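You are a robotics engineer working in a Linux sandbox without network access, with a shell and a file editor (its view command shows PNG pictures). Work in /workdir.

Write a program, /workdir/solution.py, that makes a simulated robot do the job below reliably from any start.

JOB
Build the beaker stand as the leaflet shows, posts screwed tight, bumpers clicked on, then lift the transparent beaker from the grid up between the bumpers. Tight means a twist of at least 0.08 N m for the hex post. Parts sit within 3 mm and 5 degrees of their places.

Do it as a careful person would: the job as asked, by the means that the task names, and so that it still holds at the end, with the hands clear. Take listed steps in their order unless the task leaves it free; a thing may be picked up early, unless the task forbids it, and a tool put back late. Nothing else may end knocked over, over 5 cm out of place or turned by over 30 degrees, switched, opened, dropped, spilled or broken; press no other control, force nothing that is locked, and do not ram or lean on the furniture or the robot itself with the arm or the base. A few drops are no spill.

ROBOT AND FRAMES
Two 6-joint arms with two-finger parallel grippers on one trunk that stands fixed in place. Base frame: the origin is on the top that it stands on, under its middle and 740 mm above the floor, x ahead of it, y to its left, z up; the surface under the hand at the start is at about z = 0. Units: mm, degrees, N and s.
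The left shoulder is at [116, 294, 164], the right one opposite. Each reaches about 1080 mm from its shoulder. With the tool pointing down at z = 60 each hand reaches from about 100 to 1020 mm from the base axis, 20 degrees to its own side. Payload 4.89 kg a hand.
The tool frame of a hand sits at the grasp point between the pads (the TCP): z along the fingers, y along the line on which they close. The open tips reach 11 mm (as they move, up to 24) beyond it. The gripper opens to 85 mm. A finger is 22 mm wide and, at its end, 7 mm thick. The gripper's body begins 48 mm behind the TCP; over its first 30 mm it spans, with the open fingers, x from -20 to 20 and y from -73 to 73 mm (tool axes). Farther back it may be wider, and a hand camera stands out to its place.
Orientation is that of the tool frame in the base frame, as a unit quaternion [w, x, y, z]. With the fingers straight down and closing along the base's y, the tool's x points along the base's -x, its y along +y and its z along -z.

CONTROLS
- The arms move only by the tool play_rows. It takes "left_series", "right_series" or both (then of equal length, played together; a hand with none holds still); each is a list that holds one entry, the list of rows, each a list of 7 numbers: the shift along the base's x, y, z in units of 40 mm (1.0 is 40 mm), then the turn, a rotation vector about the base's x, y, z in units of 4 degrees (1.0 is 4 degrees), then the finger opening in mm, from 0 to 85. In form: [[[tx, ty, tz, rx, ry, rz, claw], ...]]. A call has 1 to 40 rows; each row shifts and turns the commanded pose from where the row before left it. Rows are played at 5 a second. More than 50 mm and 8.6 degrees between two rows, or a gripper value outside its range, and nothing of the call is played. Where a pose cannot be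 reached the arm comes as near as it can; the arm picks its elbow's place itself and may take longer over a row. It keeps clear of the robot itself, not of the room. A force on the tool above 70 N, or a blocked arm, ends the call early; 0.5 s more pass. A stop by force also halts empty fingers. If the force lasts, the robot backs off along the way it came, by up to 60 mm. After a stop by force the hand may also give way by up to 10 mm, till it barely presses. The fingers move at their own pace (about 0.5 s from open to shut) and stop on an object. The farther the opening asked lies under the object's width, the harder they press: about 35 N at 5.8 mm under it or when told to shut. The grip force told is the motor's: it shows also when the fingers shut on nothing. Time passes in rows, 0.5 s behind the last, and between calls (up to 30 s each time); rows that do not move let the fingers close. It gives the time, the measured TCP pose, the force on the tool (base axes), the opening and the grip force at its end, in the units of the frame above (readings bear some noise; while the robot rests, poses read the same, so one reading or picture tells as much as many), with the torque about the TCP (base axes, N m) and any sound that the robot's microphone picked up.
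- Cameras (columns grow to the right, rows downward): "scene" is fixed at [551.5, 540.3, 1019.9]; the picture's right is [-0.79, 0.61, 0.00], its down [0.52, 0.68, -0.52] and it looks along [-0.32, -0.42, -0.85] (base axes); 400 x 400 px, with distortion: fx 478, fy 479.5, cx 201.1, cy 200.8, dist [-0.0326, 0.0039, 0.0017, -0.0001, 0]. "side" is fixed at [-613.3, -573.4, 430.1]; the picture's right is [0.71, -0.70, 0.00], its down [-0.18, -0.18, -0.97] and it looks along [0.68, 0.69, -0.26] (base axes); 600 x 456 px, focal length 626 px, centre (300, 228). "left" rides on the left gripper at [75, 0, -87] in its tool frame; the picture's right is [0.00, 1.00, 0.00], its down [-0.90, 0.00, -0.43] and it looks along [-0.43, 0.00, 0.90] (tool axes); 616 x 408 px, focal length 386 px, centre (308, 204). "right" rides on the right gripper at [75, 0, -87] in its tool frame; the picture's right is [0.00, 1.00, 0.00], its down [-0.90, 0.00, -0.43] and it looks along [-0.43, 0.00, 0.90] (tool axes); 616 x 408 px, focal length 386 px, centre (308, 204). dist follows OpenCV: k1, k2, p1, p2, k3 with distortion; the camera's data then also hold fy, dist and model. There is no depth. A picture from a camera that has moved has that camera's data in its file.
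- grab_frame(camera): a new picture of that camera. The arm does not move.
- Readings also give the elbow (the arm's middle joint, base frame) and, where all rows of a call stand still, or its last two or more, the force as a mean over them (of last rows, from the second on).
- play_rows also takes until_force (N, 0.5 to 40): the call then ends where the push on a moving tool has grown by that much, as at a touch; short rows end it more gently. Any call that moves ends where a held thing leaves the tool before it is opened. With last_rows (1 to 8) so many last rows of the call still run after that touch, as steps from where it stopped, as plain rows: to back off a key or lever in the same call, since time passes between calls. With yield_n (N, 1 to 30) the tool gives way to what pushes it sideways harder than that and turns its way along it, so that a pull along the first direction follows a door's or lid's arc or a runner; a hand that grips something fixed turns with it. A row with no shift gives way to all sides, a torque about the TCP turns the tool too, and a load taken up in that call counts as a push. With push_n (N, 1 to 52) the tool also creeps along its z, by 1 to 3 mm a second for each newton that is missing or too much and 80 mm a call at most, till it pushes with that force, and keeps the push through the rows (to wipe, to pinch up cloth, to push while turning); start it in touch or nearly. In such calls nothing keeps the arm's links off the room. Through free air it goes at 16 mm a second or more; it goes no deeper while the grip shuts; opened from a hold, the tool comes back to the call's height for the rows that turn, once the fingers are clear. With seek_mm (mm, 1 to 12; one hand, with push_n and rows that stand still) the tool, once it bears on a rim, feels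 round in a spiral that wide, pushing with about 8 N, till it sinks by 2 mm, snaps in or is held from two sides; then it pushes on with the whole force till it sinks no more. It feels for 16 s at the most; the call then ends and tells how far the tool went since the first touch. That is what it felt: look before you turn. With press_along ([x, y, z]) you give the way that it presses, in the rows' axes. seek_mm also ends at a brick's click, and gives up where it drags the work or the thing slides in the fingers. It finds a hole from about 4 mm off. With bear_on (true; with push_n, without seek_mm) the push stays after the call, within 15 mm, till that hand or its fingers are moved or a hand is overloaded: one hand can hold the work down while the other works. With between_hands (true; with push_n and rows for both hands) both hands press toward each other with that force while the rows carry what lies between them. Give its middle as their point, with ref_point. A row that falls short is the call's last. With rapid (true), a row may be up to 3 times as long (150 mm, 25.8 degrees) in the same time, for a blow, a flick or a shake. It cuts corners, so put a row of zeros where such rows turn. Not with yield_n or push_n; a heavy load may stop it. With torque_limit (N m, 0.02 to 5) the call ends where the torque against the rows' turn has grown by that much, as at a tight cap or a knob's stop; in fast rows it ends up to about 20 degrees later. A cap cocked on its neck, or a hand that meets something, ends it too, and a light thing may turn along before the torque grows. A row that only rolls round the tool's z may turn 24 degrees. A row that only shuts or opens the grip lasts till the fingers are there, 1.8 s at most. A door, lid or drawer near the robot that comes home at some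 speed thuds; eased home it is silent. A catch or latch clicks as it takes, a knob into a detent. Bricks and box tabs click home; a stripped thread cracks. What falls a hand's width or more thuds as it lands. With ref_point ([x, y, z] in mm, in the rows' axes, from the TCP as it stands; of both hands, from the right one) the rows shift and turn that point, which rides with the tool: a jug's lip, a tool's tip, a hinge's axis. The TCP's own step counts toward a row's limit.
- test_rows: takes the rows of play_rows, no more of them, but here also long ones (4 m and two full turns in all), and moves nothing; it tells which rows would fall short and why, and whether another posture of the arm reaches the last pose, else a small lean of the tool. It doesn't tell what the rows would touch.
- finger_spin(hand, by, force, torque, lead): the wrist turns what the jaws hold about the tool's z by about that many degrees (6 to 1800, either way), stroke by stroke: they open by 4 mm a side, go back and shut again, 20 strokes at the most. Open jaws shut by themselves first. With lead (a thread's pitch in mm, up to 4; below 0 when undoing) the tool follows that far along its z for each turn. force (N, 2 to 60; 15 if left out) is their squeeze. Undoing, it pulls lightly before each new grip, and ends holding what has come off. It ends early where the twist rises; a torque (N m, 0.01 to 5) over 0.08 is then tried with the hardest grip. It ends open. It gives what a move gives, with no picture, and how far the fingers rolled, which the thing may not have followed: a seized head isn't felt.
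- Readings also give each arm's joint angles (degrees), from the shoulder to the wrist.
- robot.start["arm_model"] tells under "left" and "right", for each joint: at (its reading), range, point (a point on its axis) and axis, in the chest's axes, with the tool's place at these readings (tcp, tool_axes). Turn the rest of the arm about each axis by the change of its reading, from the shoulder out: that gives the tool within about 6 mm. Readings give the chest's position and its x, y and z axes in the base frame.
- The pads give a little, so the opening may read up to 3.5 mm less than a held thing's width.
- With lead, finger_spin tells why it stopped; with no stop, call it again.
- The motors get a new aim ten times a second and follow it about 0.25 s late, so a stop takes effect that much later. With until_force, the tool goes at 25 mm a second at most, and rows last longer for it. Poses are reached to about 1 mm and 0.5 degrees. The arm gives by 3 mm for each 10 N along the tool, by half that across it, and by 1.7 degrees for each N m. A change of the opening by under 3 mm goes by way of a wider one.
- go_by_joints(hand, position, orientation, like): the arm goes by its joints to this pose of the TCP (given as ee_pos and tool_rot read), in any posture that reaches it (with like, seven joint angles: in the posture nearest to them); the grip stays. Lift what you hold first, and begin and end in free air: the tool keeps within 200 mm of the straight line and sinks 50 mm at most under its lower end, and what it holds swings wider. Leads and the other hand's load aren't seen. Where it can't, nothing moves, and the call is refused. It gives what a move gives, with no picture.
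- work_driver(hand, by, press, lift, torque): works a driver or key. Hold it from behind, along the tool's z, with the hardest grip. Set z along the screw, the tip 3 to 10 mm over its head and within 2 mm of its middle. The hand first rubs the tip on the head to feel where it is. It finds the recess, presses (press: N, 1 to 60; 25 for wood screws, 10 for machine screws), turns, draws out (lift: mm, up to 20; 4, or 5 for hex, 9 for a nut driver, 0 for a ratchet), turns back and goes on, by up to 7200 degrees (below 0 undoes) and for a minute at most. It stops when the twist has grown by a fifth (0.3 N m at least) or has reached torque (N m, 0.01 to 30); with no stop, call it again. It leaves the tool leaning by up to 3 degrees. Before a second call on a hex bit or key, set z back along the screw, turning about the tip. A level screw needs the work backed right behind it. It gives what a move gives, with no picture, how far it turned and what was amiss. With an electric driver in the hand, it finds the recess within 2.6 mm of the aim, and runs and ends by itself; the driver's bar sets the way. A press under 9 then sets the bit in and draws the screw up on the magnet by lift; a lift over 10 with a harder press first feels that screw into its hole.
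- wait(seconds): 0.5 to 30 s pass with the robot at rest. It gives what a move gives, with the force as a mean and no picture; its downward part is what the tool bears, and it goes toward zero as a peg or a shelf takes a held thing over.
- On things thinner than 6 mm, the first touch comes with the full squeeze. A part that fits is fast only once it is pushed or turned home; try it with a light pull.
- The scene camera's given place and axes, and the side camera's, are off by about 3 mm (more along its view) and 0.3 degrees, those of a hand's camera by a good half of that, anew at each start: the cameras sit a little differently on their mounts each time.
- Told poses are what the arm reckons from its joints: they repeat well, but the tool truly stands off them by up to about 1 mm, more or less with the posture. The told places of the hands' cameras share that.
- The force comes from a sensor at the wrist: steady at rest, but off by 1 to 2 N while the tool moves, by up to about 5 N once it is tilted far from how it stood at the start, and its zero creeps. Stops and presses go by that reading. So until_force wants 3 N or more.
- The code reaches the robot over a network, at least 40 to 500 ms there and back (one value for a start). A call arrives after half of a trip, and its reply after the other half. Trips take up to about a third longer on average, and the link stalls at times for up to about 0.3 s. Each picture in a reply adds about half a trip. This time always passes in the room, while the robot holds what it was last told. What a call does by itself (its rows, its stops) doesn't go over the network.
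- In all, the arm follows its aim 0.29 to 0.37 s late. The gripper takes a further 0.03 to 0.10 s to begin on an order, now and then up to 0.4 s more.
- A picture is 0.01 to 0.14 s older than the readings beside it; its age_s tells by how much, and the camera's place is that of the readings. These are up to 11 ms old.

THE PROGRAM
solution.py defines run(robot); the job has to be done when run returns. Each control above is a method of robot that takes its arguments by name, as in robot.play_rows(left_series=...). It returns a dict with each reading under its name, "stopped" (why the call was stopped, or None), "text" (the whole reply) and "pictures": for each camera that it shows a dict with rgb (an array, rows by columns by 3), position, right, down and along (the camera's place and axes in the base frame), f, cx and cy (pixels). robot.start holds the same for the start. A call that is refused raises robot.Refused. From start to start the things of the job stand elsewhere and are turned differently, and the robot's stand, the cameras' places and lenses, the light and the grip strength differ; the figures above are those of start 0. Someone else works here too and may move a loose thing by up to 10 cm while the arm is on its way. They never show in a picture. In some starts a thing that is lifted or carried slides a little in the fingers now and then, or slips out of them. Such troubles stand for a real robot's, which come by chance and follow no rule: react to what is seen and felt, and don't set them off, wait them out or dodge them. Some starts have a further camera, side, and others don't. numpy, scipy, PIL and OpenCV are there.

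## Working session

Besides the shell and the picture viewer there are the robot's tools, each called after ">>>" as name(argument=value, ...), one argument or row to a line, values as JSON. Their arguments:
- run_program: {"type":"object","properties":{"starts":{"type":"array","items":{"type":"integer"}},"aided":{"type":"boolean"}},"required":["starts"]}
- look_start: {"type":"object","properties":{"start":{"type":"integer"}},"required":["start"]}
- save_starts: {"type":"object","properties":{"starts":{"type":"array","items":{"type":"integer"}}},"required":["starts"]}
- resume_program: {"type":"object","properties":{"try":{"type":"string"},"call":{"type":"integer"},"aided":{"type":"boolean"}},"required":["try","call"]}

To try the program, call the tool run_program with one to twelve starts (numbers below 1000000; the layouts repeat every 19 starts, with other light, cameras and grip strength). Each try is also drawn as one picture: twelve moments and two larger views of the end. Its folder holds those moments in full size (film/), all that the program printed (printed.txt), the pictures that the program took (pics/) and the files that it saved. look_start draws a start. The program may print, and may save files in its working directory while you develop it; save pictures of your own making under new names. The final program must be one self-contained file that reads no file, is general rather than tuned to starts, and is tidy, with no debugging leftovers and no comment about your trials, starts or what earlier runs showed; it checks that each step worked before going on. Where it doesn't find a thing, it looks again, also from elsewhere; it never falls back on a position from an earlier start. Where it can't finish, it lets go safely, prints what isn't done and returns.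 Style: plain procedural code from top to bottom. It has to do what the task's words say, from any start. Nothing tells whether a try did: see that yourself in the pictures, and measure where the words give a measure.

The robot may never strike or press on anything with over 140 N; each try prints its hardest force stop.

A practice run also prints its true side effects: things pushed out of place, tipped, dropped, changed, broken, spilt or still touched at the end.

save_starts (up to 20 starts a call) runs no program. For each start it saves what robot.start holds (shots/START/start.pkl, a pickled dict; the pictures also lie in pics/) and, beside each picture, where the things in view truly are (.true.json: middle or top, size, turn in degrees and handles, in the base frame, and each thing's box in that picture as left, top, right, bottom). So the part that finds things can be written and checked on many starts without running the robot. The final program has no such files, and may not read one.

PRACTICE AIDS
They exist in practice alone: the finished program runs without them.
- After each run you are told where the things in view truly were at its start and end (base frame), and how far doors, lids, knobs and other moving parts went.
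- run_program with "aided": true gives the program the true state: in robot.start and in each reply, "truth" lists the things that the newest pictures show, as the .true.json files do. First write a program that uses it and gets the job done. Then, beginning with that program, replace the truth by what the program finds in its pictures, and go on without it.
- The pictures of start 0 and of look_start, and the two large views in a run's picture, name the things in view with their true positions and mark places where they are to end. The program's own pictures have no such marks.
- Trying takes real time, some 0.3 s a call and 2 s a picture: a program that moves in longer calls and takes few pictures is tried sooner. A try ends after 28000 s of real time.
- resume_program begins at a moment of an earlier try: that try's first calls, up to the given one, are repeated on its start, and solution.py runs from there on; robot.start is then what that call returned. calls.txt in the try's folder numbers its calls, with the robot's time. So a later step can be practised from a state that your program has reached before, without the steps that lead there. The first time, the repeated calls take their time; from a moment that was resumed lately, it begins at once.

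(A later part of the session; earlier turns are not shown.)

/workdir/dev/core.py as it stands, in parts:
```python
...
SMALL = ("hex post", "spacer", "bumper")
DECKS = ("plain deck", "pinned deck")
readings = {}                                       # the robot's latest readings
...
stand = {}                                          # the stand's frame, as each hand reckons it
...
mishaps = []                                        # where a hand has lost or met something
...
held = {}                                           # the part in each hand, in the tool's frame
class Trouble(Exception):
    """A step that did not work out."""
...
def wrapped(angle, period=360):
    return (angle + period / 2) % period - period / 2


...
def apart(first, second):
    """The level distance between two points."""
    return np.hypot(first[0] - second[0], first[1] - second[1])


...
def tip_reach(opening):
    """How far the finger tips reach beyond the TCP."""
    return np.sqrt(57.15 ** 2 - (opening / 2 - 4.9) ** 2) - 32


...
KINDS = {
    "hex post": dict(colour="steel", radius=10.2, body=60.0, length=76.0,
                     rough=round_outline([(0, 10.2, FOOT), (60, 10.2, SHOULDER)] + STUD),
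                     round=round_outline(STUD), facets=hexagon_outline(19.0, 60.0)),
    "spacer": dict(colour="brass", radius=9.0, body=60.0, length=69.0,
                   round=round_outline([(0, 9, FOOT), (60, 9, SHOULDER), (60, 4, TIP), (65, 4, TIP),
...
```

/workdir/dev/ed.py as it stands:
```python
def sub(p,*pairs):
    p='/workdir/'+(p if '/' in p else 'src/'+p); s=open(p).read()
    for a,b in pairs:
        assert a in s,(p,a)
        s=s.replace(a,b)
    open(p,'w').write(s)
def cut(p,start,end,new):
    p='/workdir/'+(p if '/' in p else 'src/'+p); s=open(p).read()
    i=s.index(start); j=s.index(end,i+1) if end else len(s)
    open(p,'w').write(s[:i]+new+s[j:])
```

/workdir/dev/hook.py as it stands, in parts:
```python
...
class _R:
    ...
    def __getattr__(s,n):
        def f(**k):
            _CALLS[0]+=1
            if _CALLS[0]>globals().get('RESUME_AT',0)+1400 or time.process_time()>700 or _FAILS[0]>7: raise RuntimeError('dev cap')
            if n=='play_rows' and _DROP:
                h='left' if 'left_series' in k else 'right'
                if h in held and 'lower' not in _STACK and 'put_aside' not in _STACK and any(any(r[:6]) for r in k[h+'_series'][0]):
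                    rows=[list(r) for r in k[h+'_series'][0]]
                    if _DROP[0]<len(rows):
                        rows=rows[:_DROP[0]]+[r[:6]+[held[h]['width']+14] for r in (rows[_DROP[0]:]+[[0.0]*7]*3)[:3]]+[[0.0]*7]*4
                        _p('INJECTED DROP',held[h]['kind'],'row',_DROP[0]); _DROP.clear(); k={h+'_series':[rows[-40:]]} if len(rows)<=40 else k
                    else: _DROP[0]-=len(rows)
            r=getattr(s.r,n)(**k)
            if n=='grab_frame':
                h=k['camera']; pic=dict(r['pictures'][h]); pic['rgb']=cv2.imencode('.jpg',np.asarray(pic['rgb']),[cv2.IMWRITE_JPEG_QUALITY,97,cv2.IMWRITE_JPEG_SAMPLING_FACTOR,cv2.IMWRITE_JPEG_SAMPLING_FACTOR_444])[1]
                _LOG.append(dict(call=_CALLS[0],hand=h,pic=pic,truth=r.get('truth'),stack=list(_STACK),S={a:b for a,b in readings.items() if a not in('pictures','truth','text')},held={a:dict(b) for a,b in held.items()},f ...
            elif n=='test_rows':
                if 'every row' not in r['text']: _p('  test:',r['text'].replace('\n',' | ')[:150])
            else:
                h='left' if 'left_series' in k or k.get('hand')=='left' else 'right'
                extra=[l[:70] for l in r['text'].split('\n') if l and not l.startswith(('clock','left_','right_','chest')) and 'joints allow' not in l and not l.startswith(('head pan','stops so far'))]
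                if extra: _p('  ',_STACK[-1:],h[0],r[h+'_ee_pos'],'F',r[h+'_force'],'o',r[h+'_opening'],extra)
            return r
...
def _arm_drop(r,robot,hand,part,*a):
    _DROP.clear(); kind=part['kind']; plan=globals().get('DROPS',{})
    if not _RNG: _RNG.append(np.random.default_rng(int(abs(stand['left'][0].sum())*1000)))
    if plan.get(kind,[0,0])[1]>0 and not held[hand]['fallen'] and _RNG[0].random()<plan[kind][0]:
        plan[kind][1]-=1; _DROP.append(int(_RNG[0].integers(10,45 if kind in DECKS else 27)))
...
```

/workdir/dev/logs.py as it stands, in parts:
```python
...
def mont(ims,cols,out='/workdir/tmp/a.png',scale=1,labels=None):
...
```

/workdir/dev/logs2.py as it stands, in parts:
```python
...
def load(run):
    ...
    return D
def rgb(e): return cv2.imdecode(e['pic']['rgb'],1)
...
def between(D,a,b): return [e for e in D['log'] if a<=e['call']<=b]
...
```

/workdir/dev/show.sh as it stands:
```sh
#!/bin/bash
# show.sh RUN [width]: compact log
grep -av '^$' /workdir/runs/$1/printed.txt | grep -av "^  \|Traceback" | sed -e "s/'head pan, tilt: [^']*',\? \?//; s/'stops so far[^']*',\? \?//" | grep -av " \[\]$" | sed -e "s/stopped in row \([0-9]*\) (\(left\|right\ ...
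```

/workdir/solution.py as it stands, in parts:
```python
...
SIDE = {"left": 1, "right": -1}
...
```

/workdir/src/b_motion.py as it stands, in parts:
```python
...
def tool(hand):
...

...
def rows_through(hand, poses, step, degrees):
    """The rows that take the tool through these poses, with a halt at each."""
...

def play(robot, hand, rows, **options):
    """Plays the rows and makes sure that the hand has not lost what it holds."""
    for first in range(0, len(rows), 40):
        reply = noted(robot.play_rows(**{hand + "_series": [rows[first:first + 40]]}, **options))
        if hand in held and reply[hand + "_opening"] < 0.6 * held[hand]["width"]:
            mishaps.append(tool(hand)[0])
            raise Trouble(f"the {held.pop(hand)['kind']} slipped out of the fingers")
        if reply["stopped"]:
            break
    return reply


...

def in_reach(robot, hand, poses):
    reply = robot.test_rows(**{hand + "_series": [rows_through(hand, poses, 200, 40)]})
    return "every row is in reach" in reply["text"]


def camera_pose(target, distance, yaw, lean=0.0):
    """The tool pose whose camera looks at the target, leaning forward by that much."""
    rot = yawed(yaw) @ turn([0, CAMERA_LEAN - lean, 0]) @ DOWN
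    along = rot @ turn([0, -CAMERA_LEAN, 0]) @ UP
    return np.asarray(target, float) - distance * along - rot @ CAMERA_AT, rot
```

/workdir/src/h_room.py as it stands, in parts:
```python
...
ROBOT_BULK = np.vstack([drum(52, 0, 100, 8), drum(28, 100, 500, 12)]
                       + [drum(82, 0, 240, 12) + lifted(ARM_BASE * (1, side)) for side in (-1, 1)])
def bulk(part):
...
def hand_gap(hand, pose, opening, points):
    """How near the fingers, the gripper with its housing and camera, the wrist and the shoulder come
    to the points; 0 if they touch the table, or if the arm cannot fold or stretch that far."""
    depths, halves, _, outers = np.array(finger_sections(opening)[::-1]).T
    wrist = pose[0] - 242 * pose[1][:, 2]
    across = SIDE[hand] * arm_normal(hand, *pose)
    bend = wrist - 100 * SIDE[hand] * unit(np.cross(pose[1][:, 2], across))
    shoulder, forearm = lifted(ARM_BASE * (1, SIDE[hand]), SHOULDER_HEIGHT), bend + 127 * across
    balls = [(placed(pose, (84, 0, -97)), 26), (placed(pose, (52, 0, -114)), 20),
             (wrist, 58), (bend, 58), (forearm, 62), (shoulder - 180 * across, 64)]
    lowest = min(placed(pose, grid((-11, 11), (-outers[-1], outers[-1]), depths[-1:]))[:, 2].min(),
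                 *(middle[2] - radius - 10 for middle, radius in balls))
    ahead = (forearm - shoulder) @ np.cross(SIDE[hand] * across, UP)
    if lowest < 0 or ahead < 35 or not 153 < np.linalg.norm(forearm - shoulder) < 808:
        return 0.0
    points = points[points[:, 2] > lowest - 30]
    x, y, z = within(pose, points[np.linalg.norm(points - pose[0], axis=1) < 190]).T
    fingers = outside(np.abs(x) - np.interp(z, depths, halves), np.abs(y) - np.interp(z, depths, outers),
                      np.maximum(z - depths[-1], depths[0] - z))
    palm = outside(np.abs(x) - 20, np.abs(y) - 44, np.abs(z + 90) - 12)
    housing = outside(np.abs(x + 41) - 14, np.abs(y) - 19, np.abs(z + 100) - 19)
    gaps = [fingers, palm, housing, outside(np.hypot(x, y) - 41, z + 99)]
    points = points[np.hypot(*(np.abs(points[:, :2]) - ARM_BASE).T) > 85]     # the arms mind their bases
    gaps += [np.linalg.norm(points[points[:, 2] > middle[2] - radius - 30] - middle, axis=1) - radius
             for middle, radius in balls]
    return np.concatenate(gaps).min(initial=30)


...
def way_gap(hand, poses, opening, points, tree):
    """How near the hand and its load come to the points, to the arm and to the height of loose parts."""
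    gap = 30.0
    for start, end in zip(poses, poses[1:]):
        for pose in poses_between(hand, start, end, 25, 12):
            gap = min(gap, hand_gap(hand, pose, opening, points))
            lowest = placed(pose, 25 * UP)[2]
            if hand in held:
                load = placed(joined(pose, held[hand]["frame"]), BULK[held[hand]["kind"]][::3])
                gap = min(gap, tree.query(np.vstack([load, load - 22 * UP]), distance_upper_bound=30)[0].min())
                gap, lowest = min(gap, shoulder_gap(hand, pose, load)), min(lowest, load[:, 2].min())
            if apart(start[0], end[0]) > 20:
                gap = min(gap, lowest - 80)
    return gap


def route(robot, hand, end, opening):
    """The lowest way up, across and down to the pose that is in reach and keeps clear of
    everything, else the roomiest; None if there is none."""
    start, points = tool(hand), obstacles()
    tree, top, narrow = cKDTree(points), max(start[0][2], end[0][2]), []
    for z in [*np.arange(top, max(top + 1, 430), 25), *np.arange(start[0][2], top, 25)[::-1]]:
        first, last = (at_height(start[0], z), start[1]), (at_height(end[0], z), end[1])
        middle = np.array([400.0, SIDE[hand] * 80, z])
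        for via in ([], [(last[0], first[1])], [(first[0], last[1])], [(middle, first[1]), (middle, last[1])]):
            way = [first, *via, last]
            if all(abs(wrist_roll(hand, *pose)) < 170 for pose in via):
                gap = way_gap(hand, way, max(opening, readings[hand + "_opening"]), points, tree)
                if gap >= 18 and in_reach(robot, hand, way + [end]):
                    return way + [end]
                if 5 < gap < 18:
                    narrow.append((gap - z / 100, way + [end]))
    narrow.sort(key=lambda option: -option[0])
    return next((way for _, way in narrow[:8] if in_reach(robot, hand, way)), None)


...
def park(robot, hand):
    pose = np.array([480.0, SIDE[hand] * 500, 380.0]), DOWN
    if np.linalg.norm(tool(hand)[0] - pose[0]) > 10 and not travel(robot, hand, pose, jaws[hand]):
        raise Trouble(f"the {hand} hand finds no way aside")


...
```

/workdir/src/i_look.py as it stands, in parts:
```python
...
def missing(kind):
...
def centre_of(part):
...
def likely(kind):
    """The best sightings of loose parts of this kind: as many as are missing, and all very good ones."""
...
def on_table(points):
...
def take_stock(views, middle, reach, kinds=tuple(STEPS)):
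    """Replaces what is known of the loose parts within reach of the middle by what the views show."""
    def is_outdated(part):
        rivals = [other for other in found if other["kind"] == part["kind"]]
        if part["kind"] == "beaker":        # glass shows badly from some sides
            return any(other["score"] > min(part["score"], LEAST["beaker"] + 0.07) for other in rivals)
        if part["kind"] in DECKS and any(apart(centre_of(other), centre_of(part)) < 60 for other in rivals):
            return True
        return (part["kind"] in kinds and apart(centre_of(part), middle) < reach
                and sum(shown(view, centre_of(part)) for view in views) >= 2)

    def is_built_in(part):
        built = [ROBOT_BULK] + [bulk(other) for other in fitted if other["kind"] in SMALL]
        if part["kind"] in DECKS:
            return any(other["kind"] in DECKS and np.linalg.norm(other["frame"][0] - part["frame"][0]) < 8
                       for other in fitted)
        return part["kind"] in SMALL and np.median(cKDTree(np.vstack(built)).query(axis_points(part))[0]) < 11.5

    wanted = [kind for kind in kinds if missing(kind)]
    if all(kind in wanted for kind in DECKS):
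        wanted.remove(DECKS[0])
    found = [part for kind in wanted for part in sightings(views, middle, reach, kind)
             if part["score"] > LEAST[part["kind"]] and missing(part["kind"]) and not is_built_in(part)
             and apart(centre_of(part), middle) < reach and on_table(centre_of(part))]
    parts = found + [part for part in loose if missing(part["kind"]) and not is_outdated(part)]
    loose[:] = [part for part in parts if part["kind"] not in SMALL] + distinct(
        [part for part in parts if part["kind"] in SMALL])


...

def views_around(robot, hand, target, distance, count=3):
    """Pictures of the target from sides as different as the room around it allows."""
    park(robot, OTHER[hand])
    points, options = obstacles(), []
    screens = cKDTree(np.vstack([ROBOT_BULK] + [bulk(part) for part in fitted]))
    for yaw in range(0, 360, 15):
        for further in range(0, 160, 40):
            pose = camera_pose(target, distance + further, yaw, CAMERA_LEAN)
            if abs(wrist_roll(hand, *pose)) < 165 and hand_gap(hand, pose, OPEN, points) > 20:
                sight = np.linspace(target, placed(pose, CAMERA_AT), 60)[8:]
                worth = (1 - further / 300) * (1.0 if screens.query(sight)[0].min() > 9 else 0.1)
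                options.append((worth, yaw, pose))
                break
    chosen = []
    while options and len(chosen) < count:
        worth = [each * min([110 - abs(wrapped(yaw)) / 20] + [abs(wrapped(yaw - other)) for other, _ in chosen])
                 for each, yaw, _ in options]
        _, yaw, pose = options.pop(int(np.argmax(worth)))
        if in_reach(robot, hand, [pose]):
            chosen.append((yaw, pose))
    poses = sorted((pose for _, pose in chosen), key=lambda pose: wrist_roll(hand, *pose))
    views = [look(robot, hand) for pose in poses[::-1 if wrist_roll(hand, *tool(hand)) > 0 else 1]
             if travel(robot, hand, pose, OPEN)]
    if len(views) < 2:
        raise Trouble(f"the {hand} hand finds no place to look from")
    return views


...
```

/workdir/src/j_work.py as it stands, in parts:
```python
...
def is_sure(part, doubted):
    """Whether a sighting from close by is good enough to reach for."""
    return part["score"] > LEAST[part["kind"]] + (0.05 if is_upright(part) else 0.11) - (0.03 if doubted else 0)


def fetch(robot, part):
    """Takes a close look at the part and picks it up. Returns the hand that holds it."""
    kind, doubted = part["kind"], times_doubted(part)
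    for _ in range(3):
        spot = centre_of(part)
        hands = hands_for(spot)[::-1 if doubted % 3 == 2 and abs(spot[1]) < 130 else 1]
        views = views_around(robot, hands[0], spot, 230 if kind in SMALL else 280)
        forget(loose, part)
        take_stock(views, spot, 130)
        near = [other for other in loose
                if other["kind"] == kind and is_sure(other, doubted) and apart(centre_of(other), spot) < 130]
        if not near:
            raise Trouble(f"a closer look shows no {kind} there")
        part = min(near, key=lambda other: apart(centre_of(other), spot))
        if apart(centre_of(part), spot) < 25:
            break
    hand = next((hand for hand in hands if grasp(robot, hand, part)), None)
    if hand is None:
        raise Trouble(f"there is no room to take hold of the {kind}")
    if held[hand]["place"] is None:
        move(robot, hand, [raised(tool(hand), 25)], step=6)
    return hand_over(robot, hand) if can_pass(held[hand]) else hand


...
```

```bash
cd /workdir && cat > tmp/d.py <<'E'
import sys; sys.path.insert(0,'/workdir/dev')
from logs2 import *
D=load('027_start28')
E=between(D,629,642)+between(D,703,716)+between(D,1028,1041)
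mont([rgb(e) for e in E],3,scale=0.75,labels=['%d'%e['call'] for e in E])
print([(t['centre'],t['yaw'],t['tilt']) for t in E[0]['truth'] if 'spacer' in t['name']])
E
python tmp/d.py; dev/show.sh 027_start38 220 | grep -a -B6 -A6 "stopped short" | cut -c1-220
```

```text
[([217.0, -150.0, 110.0], 110.0, 0), ([319.0, -151.0, 110.0], 42.0, 0), ([329.0, -241.0, 22.0], -7.0, 90), ([318.0, -49.0, 110.0], 157.0, 0)]
[539]   seat [50.8 50.8]
[544]   inhand spacer [318.8 100.8 159.4] t0 y-30 s0.00 slid [-0.  0. -1.] truth-c [ 0.2 -0.8 -0.4] yaw -35.0 tilt 0
[546]    ['lower'] l [319.4, 100.2, 114.7] F [-1.0, -0.5, 0.2] o 17.7 ['r29 touch']
[546]   seated left [319.4 100.2 114.7] lean [-0.4  0. ] yaw -46 off [0.1 0.3 1.4] False nudge [-0.2 -0.   0. ]
[548] FETCH t1289 spacer [ 85.8 199.7   8.8] t91 y134 s0.35
[553]    ['views_around'] l [91.4, 222.5, 184.7] F [-1.0, -0.4, -0.6] o 85.2 ['r13 the arm was blocked (arm near the robot']
Trying again: the left hand stopped short: r13 the arm was blocked (arm near the robot's body); the commanded pose is now the measured one
[553]   recover
[567] stock cpu146 bumper [159.6 103.3   9.7] t0 y0 s0.60; bumper [ 93.  130.6   9.4] t0 y0 s0.59; spacer [ 61.4 190.3  33.8] t0 y0 s0.43; spacer [ 85.1 198.9   8.4] t92 y139 s0.37
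[567] FETCH t1320 spacer [ 61.4 190.3  33.8] t0 y0 s0.43
[579] stock cpu149 bumper [ 93.4 130.4   9.1] t0 y0 s0.57; spacer [ 61.7 190.1  33.4] t0 y0 s0.41; spacer [ 85.5 198.6   7.3] t89 y-55 s0.38
[583]   resighted grasp spacer [ 61.4 189.8  33.4] t0 y-1 s0.37 moved [-0.3 -0.3  0. ]
[585]   hold left [ 61.9 190.3  53.2] lean [-0.1 -0. ] yaw -135 spacer [-0.5 -0.  54.3] ax [-0.001, -0.0, -1.0] w17.7
--
[591]   inhand spacer [217.   -0.5 158. ] t0 y75 s0.00 slid [ 0.  0. -0.] truth-c [0.  0.5 1. ] yaw -7.0 tilt 0
[593]    ['lower'] l [216.3, -0.8, 138.6] F [0.5, -1.5, -1.8] o 17.7 ['r22 touch']
[594]   inhand spacer [216.7  -1.1 118.8] t0 y75 s0.00 slid [0. 0. 0.] truth-c [0.3 0.1 1.2] yaw -7.0 tilt 1
[595]   seated left [216.3  -0.5 130.2] lean [ 0.2 -0.6] yaw -60 off [ 0.7 -0.2  0.6] False nudge [-0.2 -0.   0. ]
[597] FETCH t1377 spacer [ 85.5 198.6   7.3] t89 y-55 s0.38
[602]    ['views_around'] l [91.4, 221.8, 199.3] F [-0.9, -0.5, -0.5] o 84.9 ['r12 the arm was blocked (arm near the robot']
Trying again: the left hand stopped short: r12 the arm was blocked (arm near the robot's body); the commanded pose is now the measured one
[602]   recover
[610]   test: left: row 3, 4, 5, 6, 7, 8, 9 (row 3: the arm would meet the robot's body; short by 19.0 mm and 27.0 degrees; another posture of
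[611]   test: left: row 3, 4, 5, 6, 7, 8, 9, 10, 11 (row 3: the arm would meet the robot's body; short by 77.0 mm and 0.0 degrees; another pos
   (3 tests)
[619] stock cpu154 bumper [ 93.1 130.7   9.4] t0 y0 s0.59; bumper [159.6 103.6  10.1] t0 y0 s0.59; bumper [117.7  24.4   9.1] t0 y0 s0.52; spacer [ 85.3 199.3   8.6] t91 y140 s0.39
[619] FETCH t1408 bumper [ 93.1 130.7   9.4] t0 y0 s0.59
```

View /workdir/tmp/a.png

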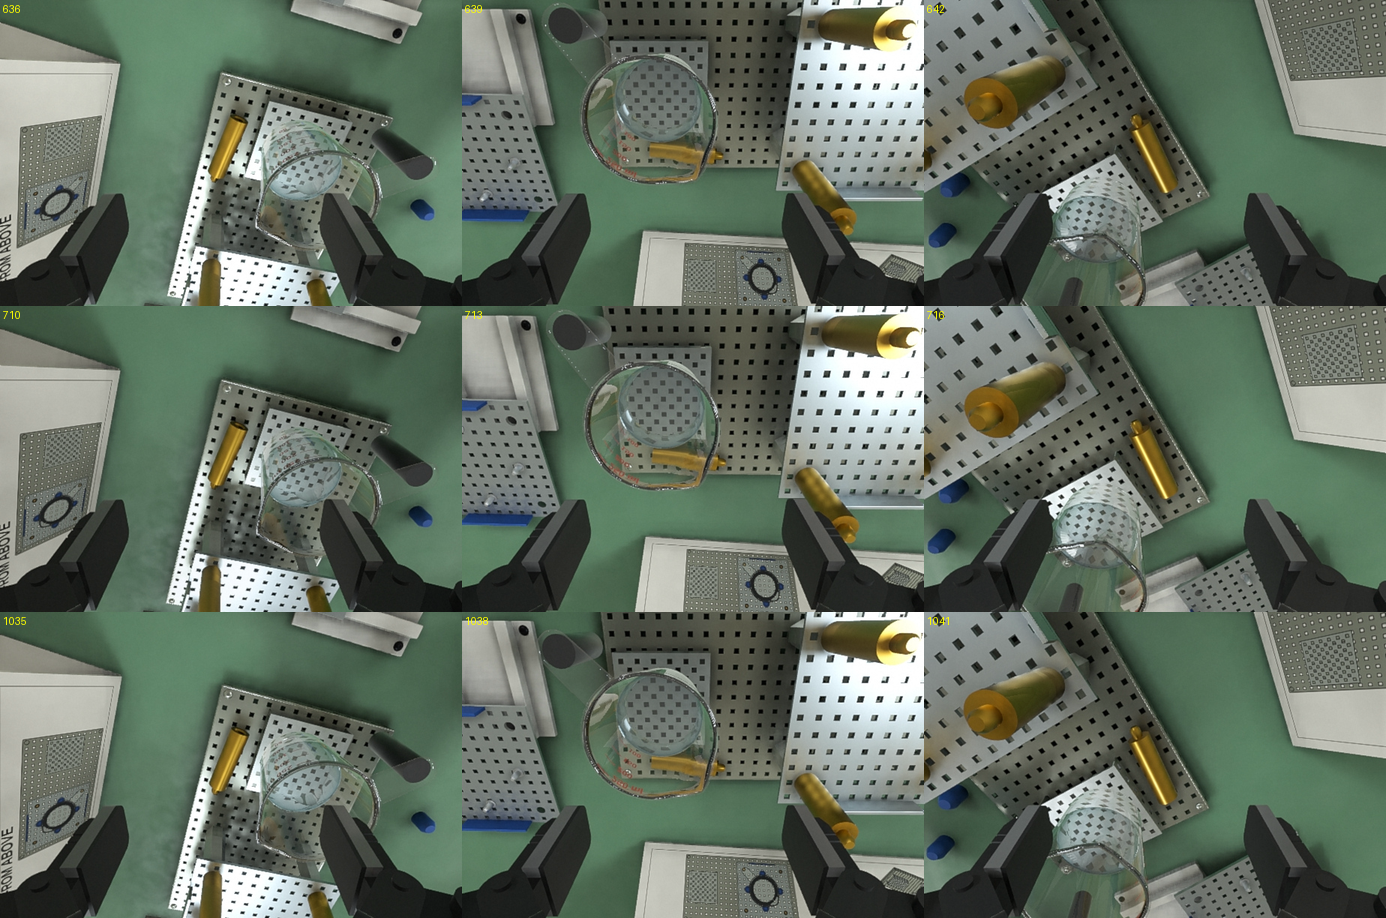

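```bash
cd /workdir && cat src/d_outline.py src/e_parts.py
```

```text
# ---------------------------------------------------------------- outlines

def tip_reach(opening):
    """How far the finger tips reach beyond the TCP."""
    return np.sqrt(57.15 ** 2 - (opening / 2 - 4.9) ** 2) - 32


def finger_sections(opening):
    """Cross-sections of one finger from its tip back: z, half width in x, least and most y."""
    tip, inner = tip_reach(opening), opening / 2
    outer = 62 + opening * 11 / 85
    return [(tip, 11, inner, inner + 7), (tip - 17, 11, inner, inner + 9),
            (tip - 37, 14, inner, inner + 23), (tip - 48, 16, inner + 1, inner + 33),
            (-48, 20, 6 + inner / 2, outer - 4), (-78, 20, 0, outer)]


def unhidden(view, opening):
    """1 where the fingers leave the camera's view free."""
    mask = np.ones(view["rgb"].shape[:2], np.uint8)
    in_tool = dict(view, eye=CAMERA_AT, axes=(turn([0, -CAMERA_LEAN, 0]) @ yawed(90)).T)
    in_tool = mounted(dict(in_tool, told=(in_tool["eye"], in_tool["axes"])), mount[view["hand"]])
    sections = finger_sections(opening)
    for side in (-1, 1):
        for pair in zip(sections, sections[1:]):
            corners = [(x, side * y, z) for z, half, *ys in pair for x in (-half, half) for y in ys]
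            pixels = np.round(project(in_tool, corners)).astype(np.int32)
            cv2.fillConvexPoly(mask, cv2.convexHull(pixels), 0)
    return cv2.erode(mask, np.ones((5, 5), np.uint8), borderValue=0).astype(np.float32)


def with_edges(view, opening):
    """Adds the edge directions (as doubled angles, sharp and spread out) and the colour maps."""
    logs = np.log(cv2.GaussianBlur(view["rgb"], (0, 0), 0.8) + 12)
    dx, dy = (cv2.Sobel(logs, -1, k, 1 - k, scale=0.125) for k in (1, 0))
    doubled = np.dstack([(dx * dx - dy * dy).mean(axis=2), 2 * (dx * dy).mean(axis=2)])
    energy = (dx * dx + dy * dy).mean(axis=2)
    floor = max(0.008 ** 2, 6 * np.percentile(energy, 30))
    edges = doubled / (floor + cv2.dilate(energy, np.ones((3, 3), np.uint8)))[..., None]
    edges *= (energy / (cv2.dilate(energy, np.ones((3, 3), np.uint8)) + 1e-12))[..., None] ** 0.5
    free = unhidden(view, opening)
    red, green, blue = np.moveaxis(logs, 2, 0)
    table = np.clip((green - (red + blue) / 2 - 0.13) / 0.08, 0, 1) * np.clip((green - red - 0.08) / 0.08, 0, 1)
    brass = np.clip(((red + green) / 2 - blue - 0.3) / 0.2, 0, 1) * np.clip((red - green + 0.25) / 0.1, 0, 1)
    navy = np.clip((blue - red - 0.35) / 0.2, 0, 1) * np.clip((blue - green - 0.12) / 0.15, 0, 1)
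    steel = (1 - table) * (1 - brass) * (1 - navy)
    dark = steel * np.clip((np.percentile(green, 70) - green - 0.15) / 0.2, 0, 1)
    colours = dict(table=table, brass=brass, navy=navy, steel=steel, dark=dark)
    return dict(view, sharp=np.dstack([edges, free]),
                soft=np.dstack([2 * cv2.GaussianBlur(edges, (0, 0), 1.5), free]),
                colours={name: np.uint8(255 * np.dstack([share * free, free])) for name, share in colours.items()})


def pieces(start, end, normals, section):
    """An edge cut into short pieces: middle, extent, the normals of its two faces and the
    section of the outline that it counts for."""
    start, end = np.array(start, float), np.array(end, float)
    count = max(1, round(np.linalg.norm(end - start) / 5))
    return [[start + (end - start) * (k + 0.5) / count, (end - start) / count, *normals, (section, 0, 0)]
            for k in range(count)]


def round_outline(profile):
    """Edges of a turned body, given as (height, radius, section), for an eye on its x side."""
    edges, slopes = [], [(-1.0, 0.0)]
    for (h0, r0, _), (h1, r1, section) in zip(profile, profile[1:]):
        slopes.append(unit([r0 - r1, h1 - h0]))
        if h1 > h0:
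            for side in (-1, 1):
                edges += pieces((0, side * r0, h0), (0, side * r1, h1), [(1, 0, 0)] * 2,
                                SIDES if h0 == 0 else section)
    slopes.append((1.0, 0.0))
    for (height, radius, section), below, above in zip(profile, slopes, slopes[1:]):
        if below[0] > above[0] + 0.1 or (height > 0 and below[0] == -1):
            continue
        count, smooth = max(8, round(radius * 1.8)), np.dot(below, above) > 0.75
        for angle in (np.arange(count) + 0.5) * 360 / count:
            out, along = yawed(angle).T[:2]
            edges.append([radius * out + height * UP, along * radius * 2 * np.pi / count,
                          below[0] * UP + below[1] * out, above[0] * UP + above[1] * out,
                          (section, smooth, 0)])
    return np.array(edges)


def hexagon_outline(flats, height):
    edges = []
    for angle in range(0, 360, 60):
        face, next_face = yawed(angle)[:, 0], yawed(angle + 60)[:, 0]
        first, second = (yawed(angle + k)[:, 0] * flats / np.sqrt(3) for k in (-30, 30))
        edges += pieces(first, second, [face, -UP], FOOT)
        edges += pieces(first + height * UP, second + height * UP, [face, UP], SHOULDER)
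        edges += pieces(second, second + height * UP, [face, next_face], SIDES)
    return np.array(edges)


SIDES, FOOT, SHOULDER, TIP = range(4)
STUD = [(60, 4, TIP), (73, 4, TIP), (76, 2.8, TIP)]
KINDS = {
    "hex post": dict(colour="steel", radius=10.2, body=60.0, length=76.0,
                     rough=round_outline([(0, 10.2, FOOT), (60, 10.2, SHOULDER)] + STUD),
                     round=round_outline(STUD), facets=hexagon_outline(19.0, 60.0)),
    "spacer": dict(colour="brass", radius=9.0, body=60.0, length=69.0,
                   round=round_outline([(0, 9, FOOT), (60, 9, SHOULDER), (60, 4, TIP), (65, 4, TIP),
                                        (69, 2.2, TIP)])),
    "bumper": dict(colour="navy", radius=8.2, body=16.5, length=21.0,
                   round=round_outline([(0, 8.2, FOOT), (16.5, 8.2, SHOULDER), (21, 5.2, TIP)])),
    "handle": dict(colour="dark", radius=8.0, body=43.0, length=43.0,
                   round=round_outline([(0, 8, FOOT), (43, 8, SHOULDER)])),
}


def edge_sums(view, edges, origins, rots, layer):
    """For each pose and section of the edges: how much the picture bears out, and how much shows."""
    origins = ((origins - view["eye"]) @ view["axes"].T).astype(np.float32)
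    rots = (view["axes"] @ rots).astype(np.float32)
    middle, extent, first, second = (np.moveaxis(rots @ edges[:, k].T.astype(np.float32), 1, 0)
                                     for k in range(4))
    middle += origins.T[..., None]
    first, second = (first * middle).sum(axis=0) < 0, (second * middle).sum(axis=0) < 0
    facing = np.where(edges[:, 4, 1] > 0, first ^ second, first | second)
    depth = np.maximum(middle[2], 1)
    x, y = middle[:2] / depth
    dx, dy = extent[0] - x * extent[2], extent[1] - y * extent[2]
    square = dx * dx + dy * dy + 1e-9
    seen = sample(view[layer], np.stack([x, y], axis=-1) * view["f"] + view["centre"])
    weight = np.sqrt(square) * facing * seen[..., 2]
    agreement = ((dy * dy - dx * dx) * seen[..., 0] - 2 * dx * dy * seen[..., 1]) / square
    sections = (edges[:, 4, :1] == np.arange(4)).astype(np.float32)
    return np.array([(agreement * weight) @ sections, weight @ sections])


def outline_sums(view, kind, origins, rots, layer):
    shape = KINDS[kind]
    axis = rots[:, :, 2]
    across = unit(np.cross(axis, view["eye"] - origins) + 1e-6)
    facing = np.stack([np.cross(across, axis), across, axis], axis=2)
    if layer == "soft" and "rough" in shape and abs(axis[0, 2]) > 0.5:
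        return edge_sums(view, shape["rough"], origins, facing, layer)
    sums = edge_sums(view, shape["round"], origins, facing, layer)
    if "facets" in shape:
        sums += edge_sums(view, shape["facets"], origins, rots, layer)
    return sums


def shown(view, points):
    """Whether the points lie in the picture and clear of the fingers."""
    return sample(view["sharp"], project(view, points))[..., 2] > 0.5


def outline_match(views, kind, origins, rots, layer="sharp"):
    """How well the views bear out all sections of the part's outline, for each pose."""
    total = np.zeros((2, len(origins), 4))
    middles = origins + rots[:, :, 2] * KINDS[kind]["length"] / 2
    for view in views:
        some = shown(view, middles) | shown(view, origins)
        if some.any():
            total[:, some] += outline_sums(view, kind, origins[some], rots[some], layer)
    overall = total[0].sum(axis=1) / (total[1].sum(axis=1) + KINDS[kind]["length"])
    shares = (total[0] + 6 * overall[:, None]) / (total[1] + 12)
    return np.exp(np.log(np.maximum(shares, -0.05) + 0.1).mean(axis=1)) - 0.1


def colour_match(views, kind, origins, axes):
    """The share of the part's axis that shows in its colour, for each pose."""
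    shape = KINDS[kind]
    shares = (0.5, 0.9, 1.0, 1.12) if kind == "hex post" else (0.2, 0.55, 0.9)  # its sides mirror the table
    points = origins[:, None] + axes[:, None] * shape["body"] * np.array(shares)[:, None]
    total = sum(sample(view["colours"][shape["colour"]], project(view, points)).sum(axis=1)
                for view in views)
    return total[:, 0] / (total[:, 1] + 0.5)


def best_pose(score, frame, spread, pivot=(0, 0, 0), rounds=10, count=150):
    """Climbs to the best scoring frame nearby by random search. The spread is a matrix whose
    rows are typical changes: a shift in mm and a turn in degrees about a point in the frame."""
    chance = np.random.default_rng(0)
    middle, scatter = np.zeros(len(spread)), np.eye(len(spread))
    best = middle
    for _ in range(rounds):
        tries = middle + chance.standard_normal((count, len(spread))) @ scatter
        tries[0] = best
        change = tries @ spread
        rots = Rotation.from_rotvec(change[:, 3:], degrees=True).as_matrix() @ frame[1]
        origins = frame[0] + change[:, :3] + (frame[1] - rots) @ pivot
        scores = score(origins, rots)
        order = np.argsort(-scores)
        elite, best = tries[order[:count // 8]], tries[order[0]]
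        spreading = 0.7 * np.atleast_2d(np.cov(elite.T)) + 0.3 * scatter.T @ scatter
        middle, scatter = elite.mean(axis=0), np.linalg.cholesky(spreading).T
    return (origins[order[0]], rots[order[0]]), scores[order[0]]


# ---------------------------------------------------- finding the small parts

RIDGES = np.array([(0, -11, 0), (-9.5, -5.5, 0), (-9.5, 5.5, 0), (0, 11, 0)])    # those on top of a lying hex post


def middle_of(part):
    return placed(part["frame"], UP * KINDS[part["kind"]]["length"] / 2)


def is_upright(part):
    return tilt(part["frame"][1][:, 2]) < 35


def along_axes(axes):
    """Rotations whose z lies along these axes and whose y is level."""
    level = unit(np.cross(UP, axes) + [0, 1e-6, 0])
    return np.stack([np.cross(level, axes), level, axes], axis=-1)


def upright_guesses(views, kind, spots, floors):
    origins = np.vstack([lifted(spots, z)[colour_match(views, kind, lifted(spots, z), UP[None]) > 0.5] for z in floors])
    return origins, np.tile(np.eye(3), (len(origins), 1, 1))


def askew_guesses(views, kind, studs):
    """Poses of a part that sits askew on one of these studs."""
    rises, angles, ways = grid((2, 6, 10), (7, 14, 21), range(0, 360, 20)).T
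    rots = np.array([turn(angle * yawed(way)[:, 0]) for angle, way in zip(angles, ways)])
    origins = np.reshape([stud + rises[:, None] * UP for stud in studs], (-1, 3))
    rots = np.tile(rots, (len(studs), 1, 1))
    good = colour_match(views, kind, origins, rots[:, :, 2]) > 0.5 if studs else []
    return origins[good], rots[good]


def tumbled_guesses(views, kind, spots, floors):
    """Poses of a short part on its side or head wherever its colour shows."""
    shape = KINDS[kind]
    layers = (lifted(spots, z + shape["radius"]) for z in floors)
    middles = np.vstack([layer[colour_match(views, kind, layer, 0 * UP[None]) > 0.8] for layer in layers])
    axes = np.array([yawed(angle)[:, 0] for angle in range(0, 360, 20)] + [-UP])
    origins = middles[:, None] - axes * shape["length"] / 2
    return origins.reshape(-1, 3), np.tile(along_axes(axes), (len(middles), 1, 1))


def lying_guesses(views, kind, spots, floors):
    """Poses of a post that lies or leans beside a straight line in a picture."""
    shape, area = KINDS[kind], cKDTree(spots)
    heights = [(z + 9, z + 9) for z in floors] + [(12, 20), (20, 12), (12, 28), (28, 12)]
    origins, axes = [np.zeros((0, 3))], [np.zeros((0, 3))]
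    for view in views:
        grey = (view["rgb"][..., 0] ** 0.7 * 5).astype(np.uint8)
        lines = cv2.createLineSegmentDetector().detect(grey)[0]
        if lines is None:
            continue
        pixels = lines.reshape(-1, 2, 2)
        rays = lifted((pixels - view["centre"]) / view["f"], 1.0) @ view["axes"]
        for zs in heights:
            ends = view["eye"] + rays * ((zs - view["eye"][2]) / np.minimum(rays[..., 2], -0.1))[..., None]
            length = np.linalg.norm(ends[:, 1] - ends[:, 0], axis=1)
            ends = ends[(length > 25) & (length < 75) & (area.query(ends.mean(axis=1)[:, :2])[0] < 15)]
            middle, axis = ends.mean(axis=1), unit(ends[:, 1] - ends[:, 0])
            across = unit(np.cross(axis, middle - view["eye"]))
            offsets = [-shape["radius"], shape["radius"]]
            if "facets" in shape:
                offsets = (along_axes(axis) @ RIDGES.T * across[..., None]).sum(axis=1).T[..., None]
            for offset in offsets:
                for slide, sense in grid((-10, -5, 0, 5, 10), (-1, 1)):
                    origins.append(middle - offset * across + axis * (slide - sense * shape["body"] / 2))
                    axes.append(sense * axis)
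    origins, axes = np.vstack(origins), np.vstack(axes)
    good = (colour_match(views, kind, origins, axes) > 0.5) & (np.abs(axes[:, 2]) < 0.5)
    return origins[good], along_axes(axes[good])


def refined(views, kind, frame, reach=2.0):
    """The part whose outline fits the views best near this frame, with its score."""
    shape, axis = KINDS[kind], frame[1][:, 2]
    spread = np.hstack([np.eye(3) * reach, np.zeros((3, 3))])
    if abs(axis[2]) < 0.999:
        spread = np.vstack([spread, np.hstack([np.zeros((2, 3)), frame[1].T[:2] * 2 * reach])])
    pivot = UP * shape["length"] / 2
    frame, _ = best_pose(lambda o, r: outline_match(views, kind, o, r, "soft"), frame, spread, pivot, 6, 100)
    spread = spread * 0.6 / reach
    if "facets" in shape:
        rots = np.array([frame[1] @ yawed(angle) for angle in range(0, 60, 3)])
        frame = frame[0], rots[np.argmax(outline_match(views, kind, np.tile(frame[0], (20, 1)), rots))]
        spread = np.vstack([spread, [0, 0, 0, *(4 * frame[1][:, 2])]])
    frame, score = best_pose(lambda o, r: outline_match(views, kind, o, r), frame, spread, pivot)
    score *= min(1.0, colour_match(views, kind, frame[0][None], frame[1][None, :, 2])[0] / 0.6)
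    if sum(shown(view, placed(frame, pivot)) for view in views) < 2:
        score *= 0.8
    if 0.47 < abs(frame[1][2, 2]) < 0.82:     # a slope at which few things rest
        score *= 0.85
    return dict(kind=kind, frame=frame, score=score)


def best_of(views, kind, guesses, count):
    """The parts that the most promising of the guessed poses lead to."""
    origins, rots = guesses
    scores = np.concatenate([np.zeros(0)] + [
        outline_match(views, kind, origins[k:k + 4000], rots[k:k + 4000], "soft")
        for k in range(0, len(origins), 4000)])
    middles = origins + rots[:, :, 2] * KINDS[kind]["length"] / 2
    parts = []
    while len(parts) < count and (scores > 0.1).any():
        k = np.argmax(scores)
        parts.append(refined(views, kind, (origins[k], rots[k])))
        settled = parts[-1]["score"] > 0.33 or is_upright(parts[-1])
        near = (np.linalg.norm(middles - middles[k], axis=1) < 14) & (rots[:, :, 2] @ rots[k, :, 2] > 0.5)
        scores[near] *= 0 if settled else 0.75
        scores[k] = 0
    return parts


def axis_points(part, count=7):
    return placed(part["frame"], np.linspace(0.1, 0.9, count)[:, None] * UP * KINDS[part["kind"]]["length"])


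def distinct(parts):
    """The best of those parts that take up the same room, best first."""
    kept = []
    for part in sorted(parts, key=lambda part: -part["score"]):
        if all(cKDTree(axis_points(other)).query(axis_points(part))[0].min() > 14 for other in kept):
            kept.append(part)
    return kept


def find_parts(views, kind, spots, floors, studs, count):
    fallen = tumbled_guesses if kind == "bumper" else lying_guesses
    return distinct(best_of(views, kind, upright_guesses(views, kind, spots, floors), count)
                    + best_of(views, kind, askew_guesses(views, kind, studs), 2)
                    + best_of(views, kind, fallen(views, kind, spots, floors), 2 * count))
```

```bash
cd /workdir && cat dev/ed.py && cat > tmp/e1.py <<'E'
import sys; sys.path.insert(0,'/workdir/dev')
from ed import *
sub('src/b_motion.py',
('''def play(robot, hand, rows, **options):
    """Plays the rows and makes sure that the hand has not lost what it holds."""
''','''def check_grip(hand):
    """Makes sure that the held part has neither fallen nor slid so far that it hangs by its stud."""
    part, opening = held[hand], readings[hand + "_opening"]
    if opening > 0.6 * part["width"]:
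        return
    if opening < 4:
        del held[hand]
        mishaps.append(tool(hand)[0])
        raise Trouble(f"the {part['kind']} slipped out of the fingers")
    origin, rot = part["frame"]
    if part["kind"] in SMALL and not part["fallen"]:
        origin = origin + rot[:, 2] * ((tip_reach(opening) - origin[2]) / rot[2, 2] - KINDS[part["kind"]]["body"])
    part.update(frame=(origin, rot), width=opening)
    raise Trouble(f"the {part['kind']} has slid to the finger tips")


def play(robot, hand, rows, **options):
'''),
('''        if hand in held and reply[hand + "_opening"] < 0.6 * held[hand]["width"]:
            mishaps.append(tool(hand)[0])
            raise Trouble(f"the {held.pop(hand)['kind']} slipped out of the fingers")
''','''        if hand in held:
            check_grip(hand)
'''),
('''    reply = robot.test_rows(**{hand + "_series": [rows_through(hand, poses, 200, 40)]})
    return "every row is in reach" in reply["text"]
''','''    for step in (40, 60, 100, 200):
        rows = rows_through(hand, poses, step, step / 5)
        if len(rows) <= 40:
            break
    return "every row is in reach" in robot.test_rows(**{hand + "_series": [rows]})["text"]
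'''))
sub('src/h_room.py',('(shoulder - 180 * across, 64)','(shoulder - 165 * across, 80)'))
sub('src/i_look.py',
('''    wanted = [kind for kind in kinds if missing(kind)]
''','''    def is_afloat(part):
        return part["kind"] not in DECKS and bulk(part)[:, 2].min() > 45 and apart(centre_of(part), stand["left"][0]) > 110

    wanted = [kind for kind in kinds if missing(kind)]
'''),
('''             and apart(centre_of(part), middle) < reach and on_table(centre_of(part))]
''','''             and apart(centre_of(part), middle) < reach and on_table(centre_of(part)) and not is_afloat(part)]
'''),
('''def views_around(robot, hand, target, distance, count=3):
    """Pictures of the target from sides as different as the room around it allows."""
''','''def views_around(robot, hand, target, distance, first_yaw=0):
    """Three pictures of the target from sides as different as the room around it allows."""
'''),
('''    screens = cKDTree(np.vstack([ROBOT_BULK] + [bulk(part) for part in fitted]))
''','''    beakers = [part for part in likely("beaker") if apart(centre_of(part), target) > 40]
    screens = cKDTree(np.vstack([ROBOT_BULK] + [bulk(part) for part in fitted + beakers]))
'''),
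('''    while options and len(chosen) < count:
        worth = [each * min([110 - abs(wrapped(yaw)) / 20] + [abs(wrapped(yaw - other)) for other, _ in chosen])
                 for each, yaw, _ in options]
''','''    while options and len(chosen) < 3:
        worth = [each * min([110 - abs(wrapped(yaw - first_yaw)) / 20]
                            + [abs(wrapped(yaw - other)) for other, _ in chosen]) for each, yaw, _ in options]
'''))
sub('src/j_work.py',
('- (0.03 if doubted else 0)','- 0.03 * min(doubted, 2)'),
('230 if kind in SMALL else 280)','230 if kind in SMALL else 280, 45 * doubted)'))
E
python tmp/e1.py; grep -n "views_around(" src/*.py; awk 'length>120{print FILENAME": "FNR}' src/*.py; cat dev.sh; cat dev/evallayouts.py | head -60
```

```text
def sub(p,*pairs):
    p='/workdir/'+(p if '/' in p else 'src/'+p); s=open(p).read()
    for a,b in pairs:
        assert a in s,(p,a)
        s=s.replace(a,b)
    open(p,'w').write(s)
def cut(p,start,end,new):
    p='/workdir/'+(p if '/' in p else 'src/'+p); s=open(p).read()
    i=s.index(start); j=s.index(end,i+1) if end else len(s)
    open(p,'w').write(s[:i]+new+s[j:])
src/i_look.py:162:def views_around(robot, hand, target, distance, first_yaw=0):
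src/j_work.py:216:        views = views_around(robot, hands[0], spot, 230 if kind in SMALL else 280, 45 * doubted)
src/j_work.py:383:    views = views_around(robot, "left", middle, 280 if kind == "beaker" else 250)
src/j_work.py:428:        take_stock(views_around(robot, hands_for(spot)[0], at_height(spot, floor), 300), spot, 200)
src/i_look.py: 133
#!/bin/bash
# dev.sh [RUN CALL]: solution.py = sources + logging hook (+ saved state to resume from)
cd /workdir; ./build.sh; cat dev/core.py dev/hook.py > solution.py
if [ -n "$1" ]; then python3 - "$1" "$2" <<'P'
import sys,pickle
D=pickle.load(open(f'/workdir/runs/{sys.argv[1]}/log.pkl','rb'))
import zlib,base64
open('/workdir/solution.py','a').write('\nimport zlib,base64\nRESUME=zlib.decompress(base64.b64decode(%r))\nRESUME_AT=%s\n'%(base64.b64encode(zlib.compress(D['states'][int(sys.argv[2])])),sys.argv[2]))
P
fi
python3 -c "import ast;ast.parse(open('/workdir/solution.py').read())" && python3 -c "import runpy;runpy.run_path('/workdir/solution.py')"
import sys; sys.path.insert(0,'/workdir/dev')
import json,glob,pickle,numpy as np
import core as C
from core import *
np.set_printoptions(precision=0,suppress=True)
N={'hex post':'hex post','brass spacer':'spacer','guide bumper':'bumper','plain deck':'plain deck','pinned deck':'pinned deck','small transparent beaker':'beaker'}
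for i in map(int,sys.argv[1:]):
    T={}
    for f in glob.glob(f'shots/{i}/pics/*.true.json'):
        for t in json.load(open(f))['things']: T[(t['name'],tuple(t['centre']))]=t
    d=pickle.load(open(f'shots/{i}/start.pkl','rb')); readings.update(d)
    loose.clear(); fitted.clear(); table['fixed']=block((730,730),(-700,700),(0,600),step=20)
    b=[t for t in T.values() if 'beaker' in t['name']][0]
    S=np.round((np.array(b['centre'][:2])+(15,173)-(18,0))/50)*50+(18,0)
    for h in HANDS: stand[h]=(lifted(S,12.7),np.eye(3))
    for t in T.values():
        k=N.get(t['name']); c=np.array(t['centre'],float)
        if k is None: continue
        if k in SMALL:
            L=KINDS[k]['length']
            if t['tilt']>20: continue
            fr=(c-UP*L/2,yawed(t['yaw']+90))
        elif k in DECKS: fr=(c-UP*5.5,yawed(t['yaw']-90))
        else: fr=(lifted(S+(0,-162.5),31),yawed(t['yaw']))
        loose.append(dict(kind=k,frame=fr,score=.5,tilt=t['tilt']))
    out=[]
    for k in STEPS:
        for place in STEPS[k]['places']:
            own=[p for p in loose if p['kind']==k]
            if own:
                p=min(own,key=lambda p:apart(centre_of(p),S))
                vs=[p]
                if k in DECKS and p['tilt']: vs=[dict(p,frame=(p['frame'][0],turn(yawed(a)[:,0]*p['tilt'])@p['frame'][1])) for a in range(0,360,45)]
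                r=[]
                for v in vs:
                    P=obstacles(but=p)
                    H=[roomy_holds(h,holds_on(h,v),P,8) for h in HANDS]
                    r.append((sum(map(len,H)),min([h[0]['cost'] for h in H if h],default=-1)))
                if min(x[0] for x in r)<5 or max(x[1] for x in r)>3.1: out.append('%s %s %s'%(k,centre_of(p)[:2],' '.join('%d/%.0f'%x for x in r)))
                forget(loose,p)
            fitted.append(dict(kind=k,frame=goal_at('left',k,place),place=place))
    print(i,S,'; '.join(out),flush=True)
```

```bash
cd /workdir && cat > tmp/e2.py <<'E'
import sys; sys.path.insert(0,'/workdir/dev')
from ed import *
cut('src/b_motion.py','def in_reach(','def camera_pose','''def in_reach(robot, hand, poses, step=200):
    """Whether the arm can follow the way through the poses, tested in steps of at least this length."""
    rows = rows_through(hand, poses, step, step / 5)
    if len(rows) > 40:
        return in_reach(robot, hand, poses, 1.3 * step)
    return "every row is in reach" in robot.test_rows(**{hand + "_series": [rows]})["text"]


''')
sub('src/h_room.py',('in_reach(robot, hand, way + [end]):','in_reach(robot, hand, way + [end], 40):'),
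('if in_reach(robot, hand, way)), None)','if in_reach(robot, hand, way, 40)), None)'))
sub('src/i_look.py',('''        return part["kind"] not in DECKS and bulk(part)[:, 2].min() > 45 and apart(centre_of(part), stand["left"][0]) > 110
''','''        high = part["kind"] not in DECKS and bulk(part)[:, 2].min() > 45
        return high and apart(centre_of(part), stand["left"][0]) > 110
'''))
sub('dev/hook.py',('''    if plan.get(kind,[0,0])[1]>0''','''    if globals().get('FORCE_DROP'): return _DROP.append(FORCE_DROP.pop())
    if plan.get(kind,[0,0])[1]>0'''))
E
python tmp/e2.py; ./build.sh; awk 'length>120{print FILENAME": "FNR}' src/*.py; (python dev/evallayouts.py 0 1 2 3 4 5 6 7 8 9 > tmp/l1.txt & python dev/evallayouts.py 10 11 12 13 14 15 16 17 18 > tmp/l2.txt; wait); cat tmp/l1.txt tmp/l2.txt | cut -c1-260
```

```text
0 [268.  50.] bumper [161. 104.] 30/6
1 [ 368. -100.] spacer [468. -22.] 182/4; bumper [261. -19.] 89/6; bumper [ 257. -193.] 97/6
2 [318.   0.] bumper [296.  93.] 10/12
3 [318. -50.] spacer [423. -37.] 124/9; bumper [226.  21.] 2/12
4 [368. 100.] bumper [275.  50.] 6/12
5 [368.  50.] 
6 [368. -50.] spacer [461.  32.] 212/7
7 [368.   0.] 
8 [368.   0.] bumper [276. -41.] 4/12; bumper [266.  87.] 93/6
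9 [ 268. -100.] bumper [160. -43.] 20/6
10 [368.   0.] bumper [259.  43.] 73/6
11 [368.   0.] spacer [479.  50.] 135/4
12 [368.   0.] bumper [276.   2.] 4/12
13 [368.   0.] 
14 [368.   0.] bumper [262.  16.] 87/9
15 [368. -50.] bumper [266. -83.] 49/9
16 [ 368. -100.] bumper [269. -61.] 24/6
17 [368.   0.] 
18 [368. -50.] bumper [273.   2.] 18/12; bumper [ 257. -122.] 106/6
```

```bash
cd /workdir && cat > tmp/e3.py <<'E'
import sys; sys.path.insert(0,'/workdir/dev')
from ed import *
sub('src/h_room.py',('np.array([480.0, SIDE[hand] * 500, 380.0])','np.array([560.0, SIDE[hand] * 480, 380.0])'))
sub('dev/hook.py',("globals().get('RESUME_AT',0)+1400","globals().get('RESUME_AT',0)+globals().get('CAP',1400)"))
E
python tmp/e3.py; ./dev.sh 027_start40 377 && echo "FORCE_DROP=[5]; CAP=90" >> solution.py
```

```text
(no output)
```

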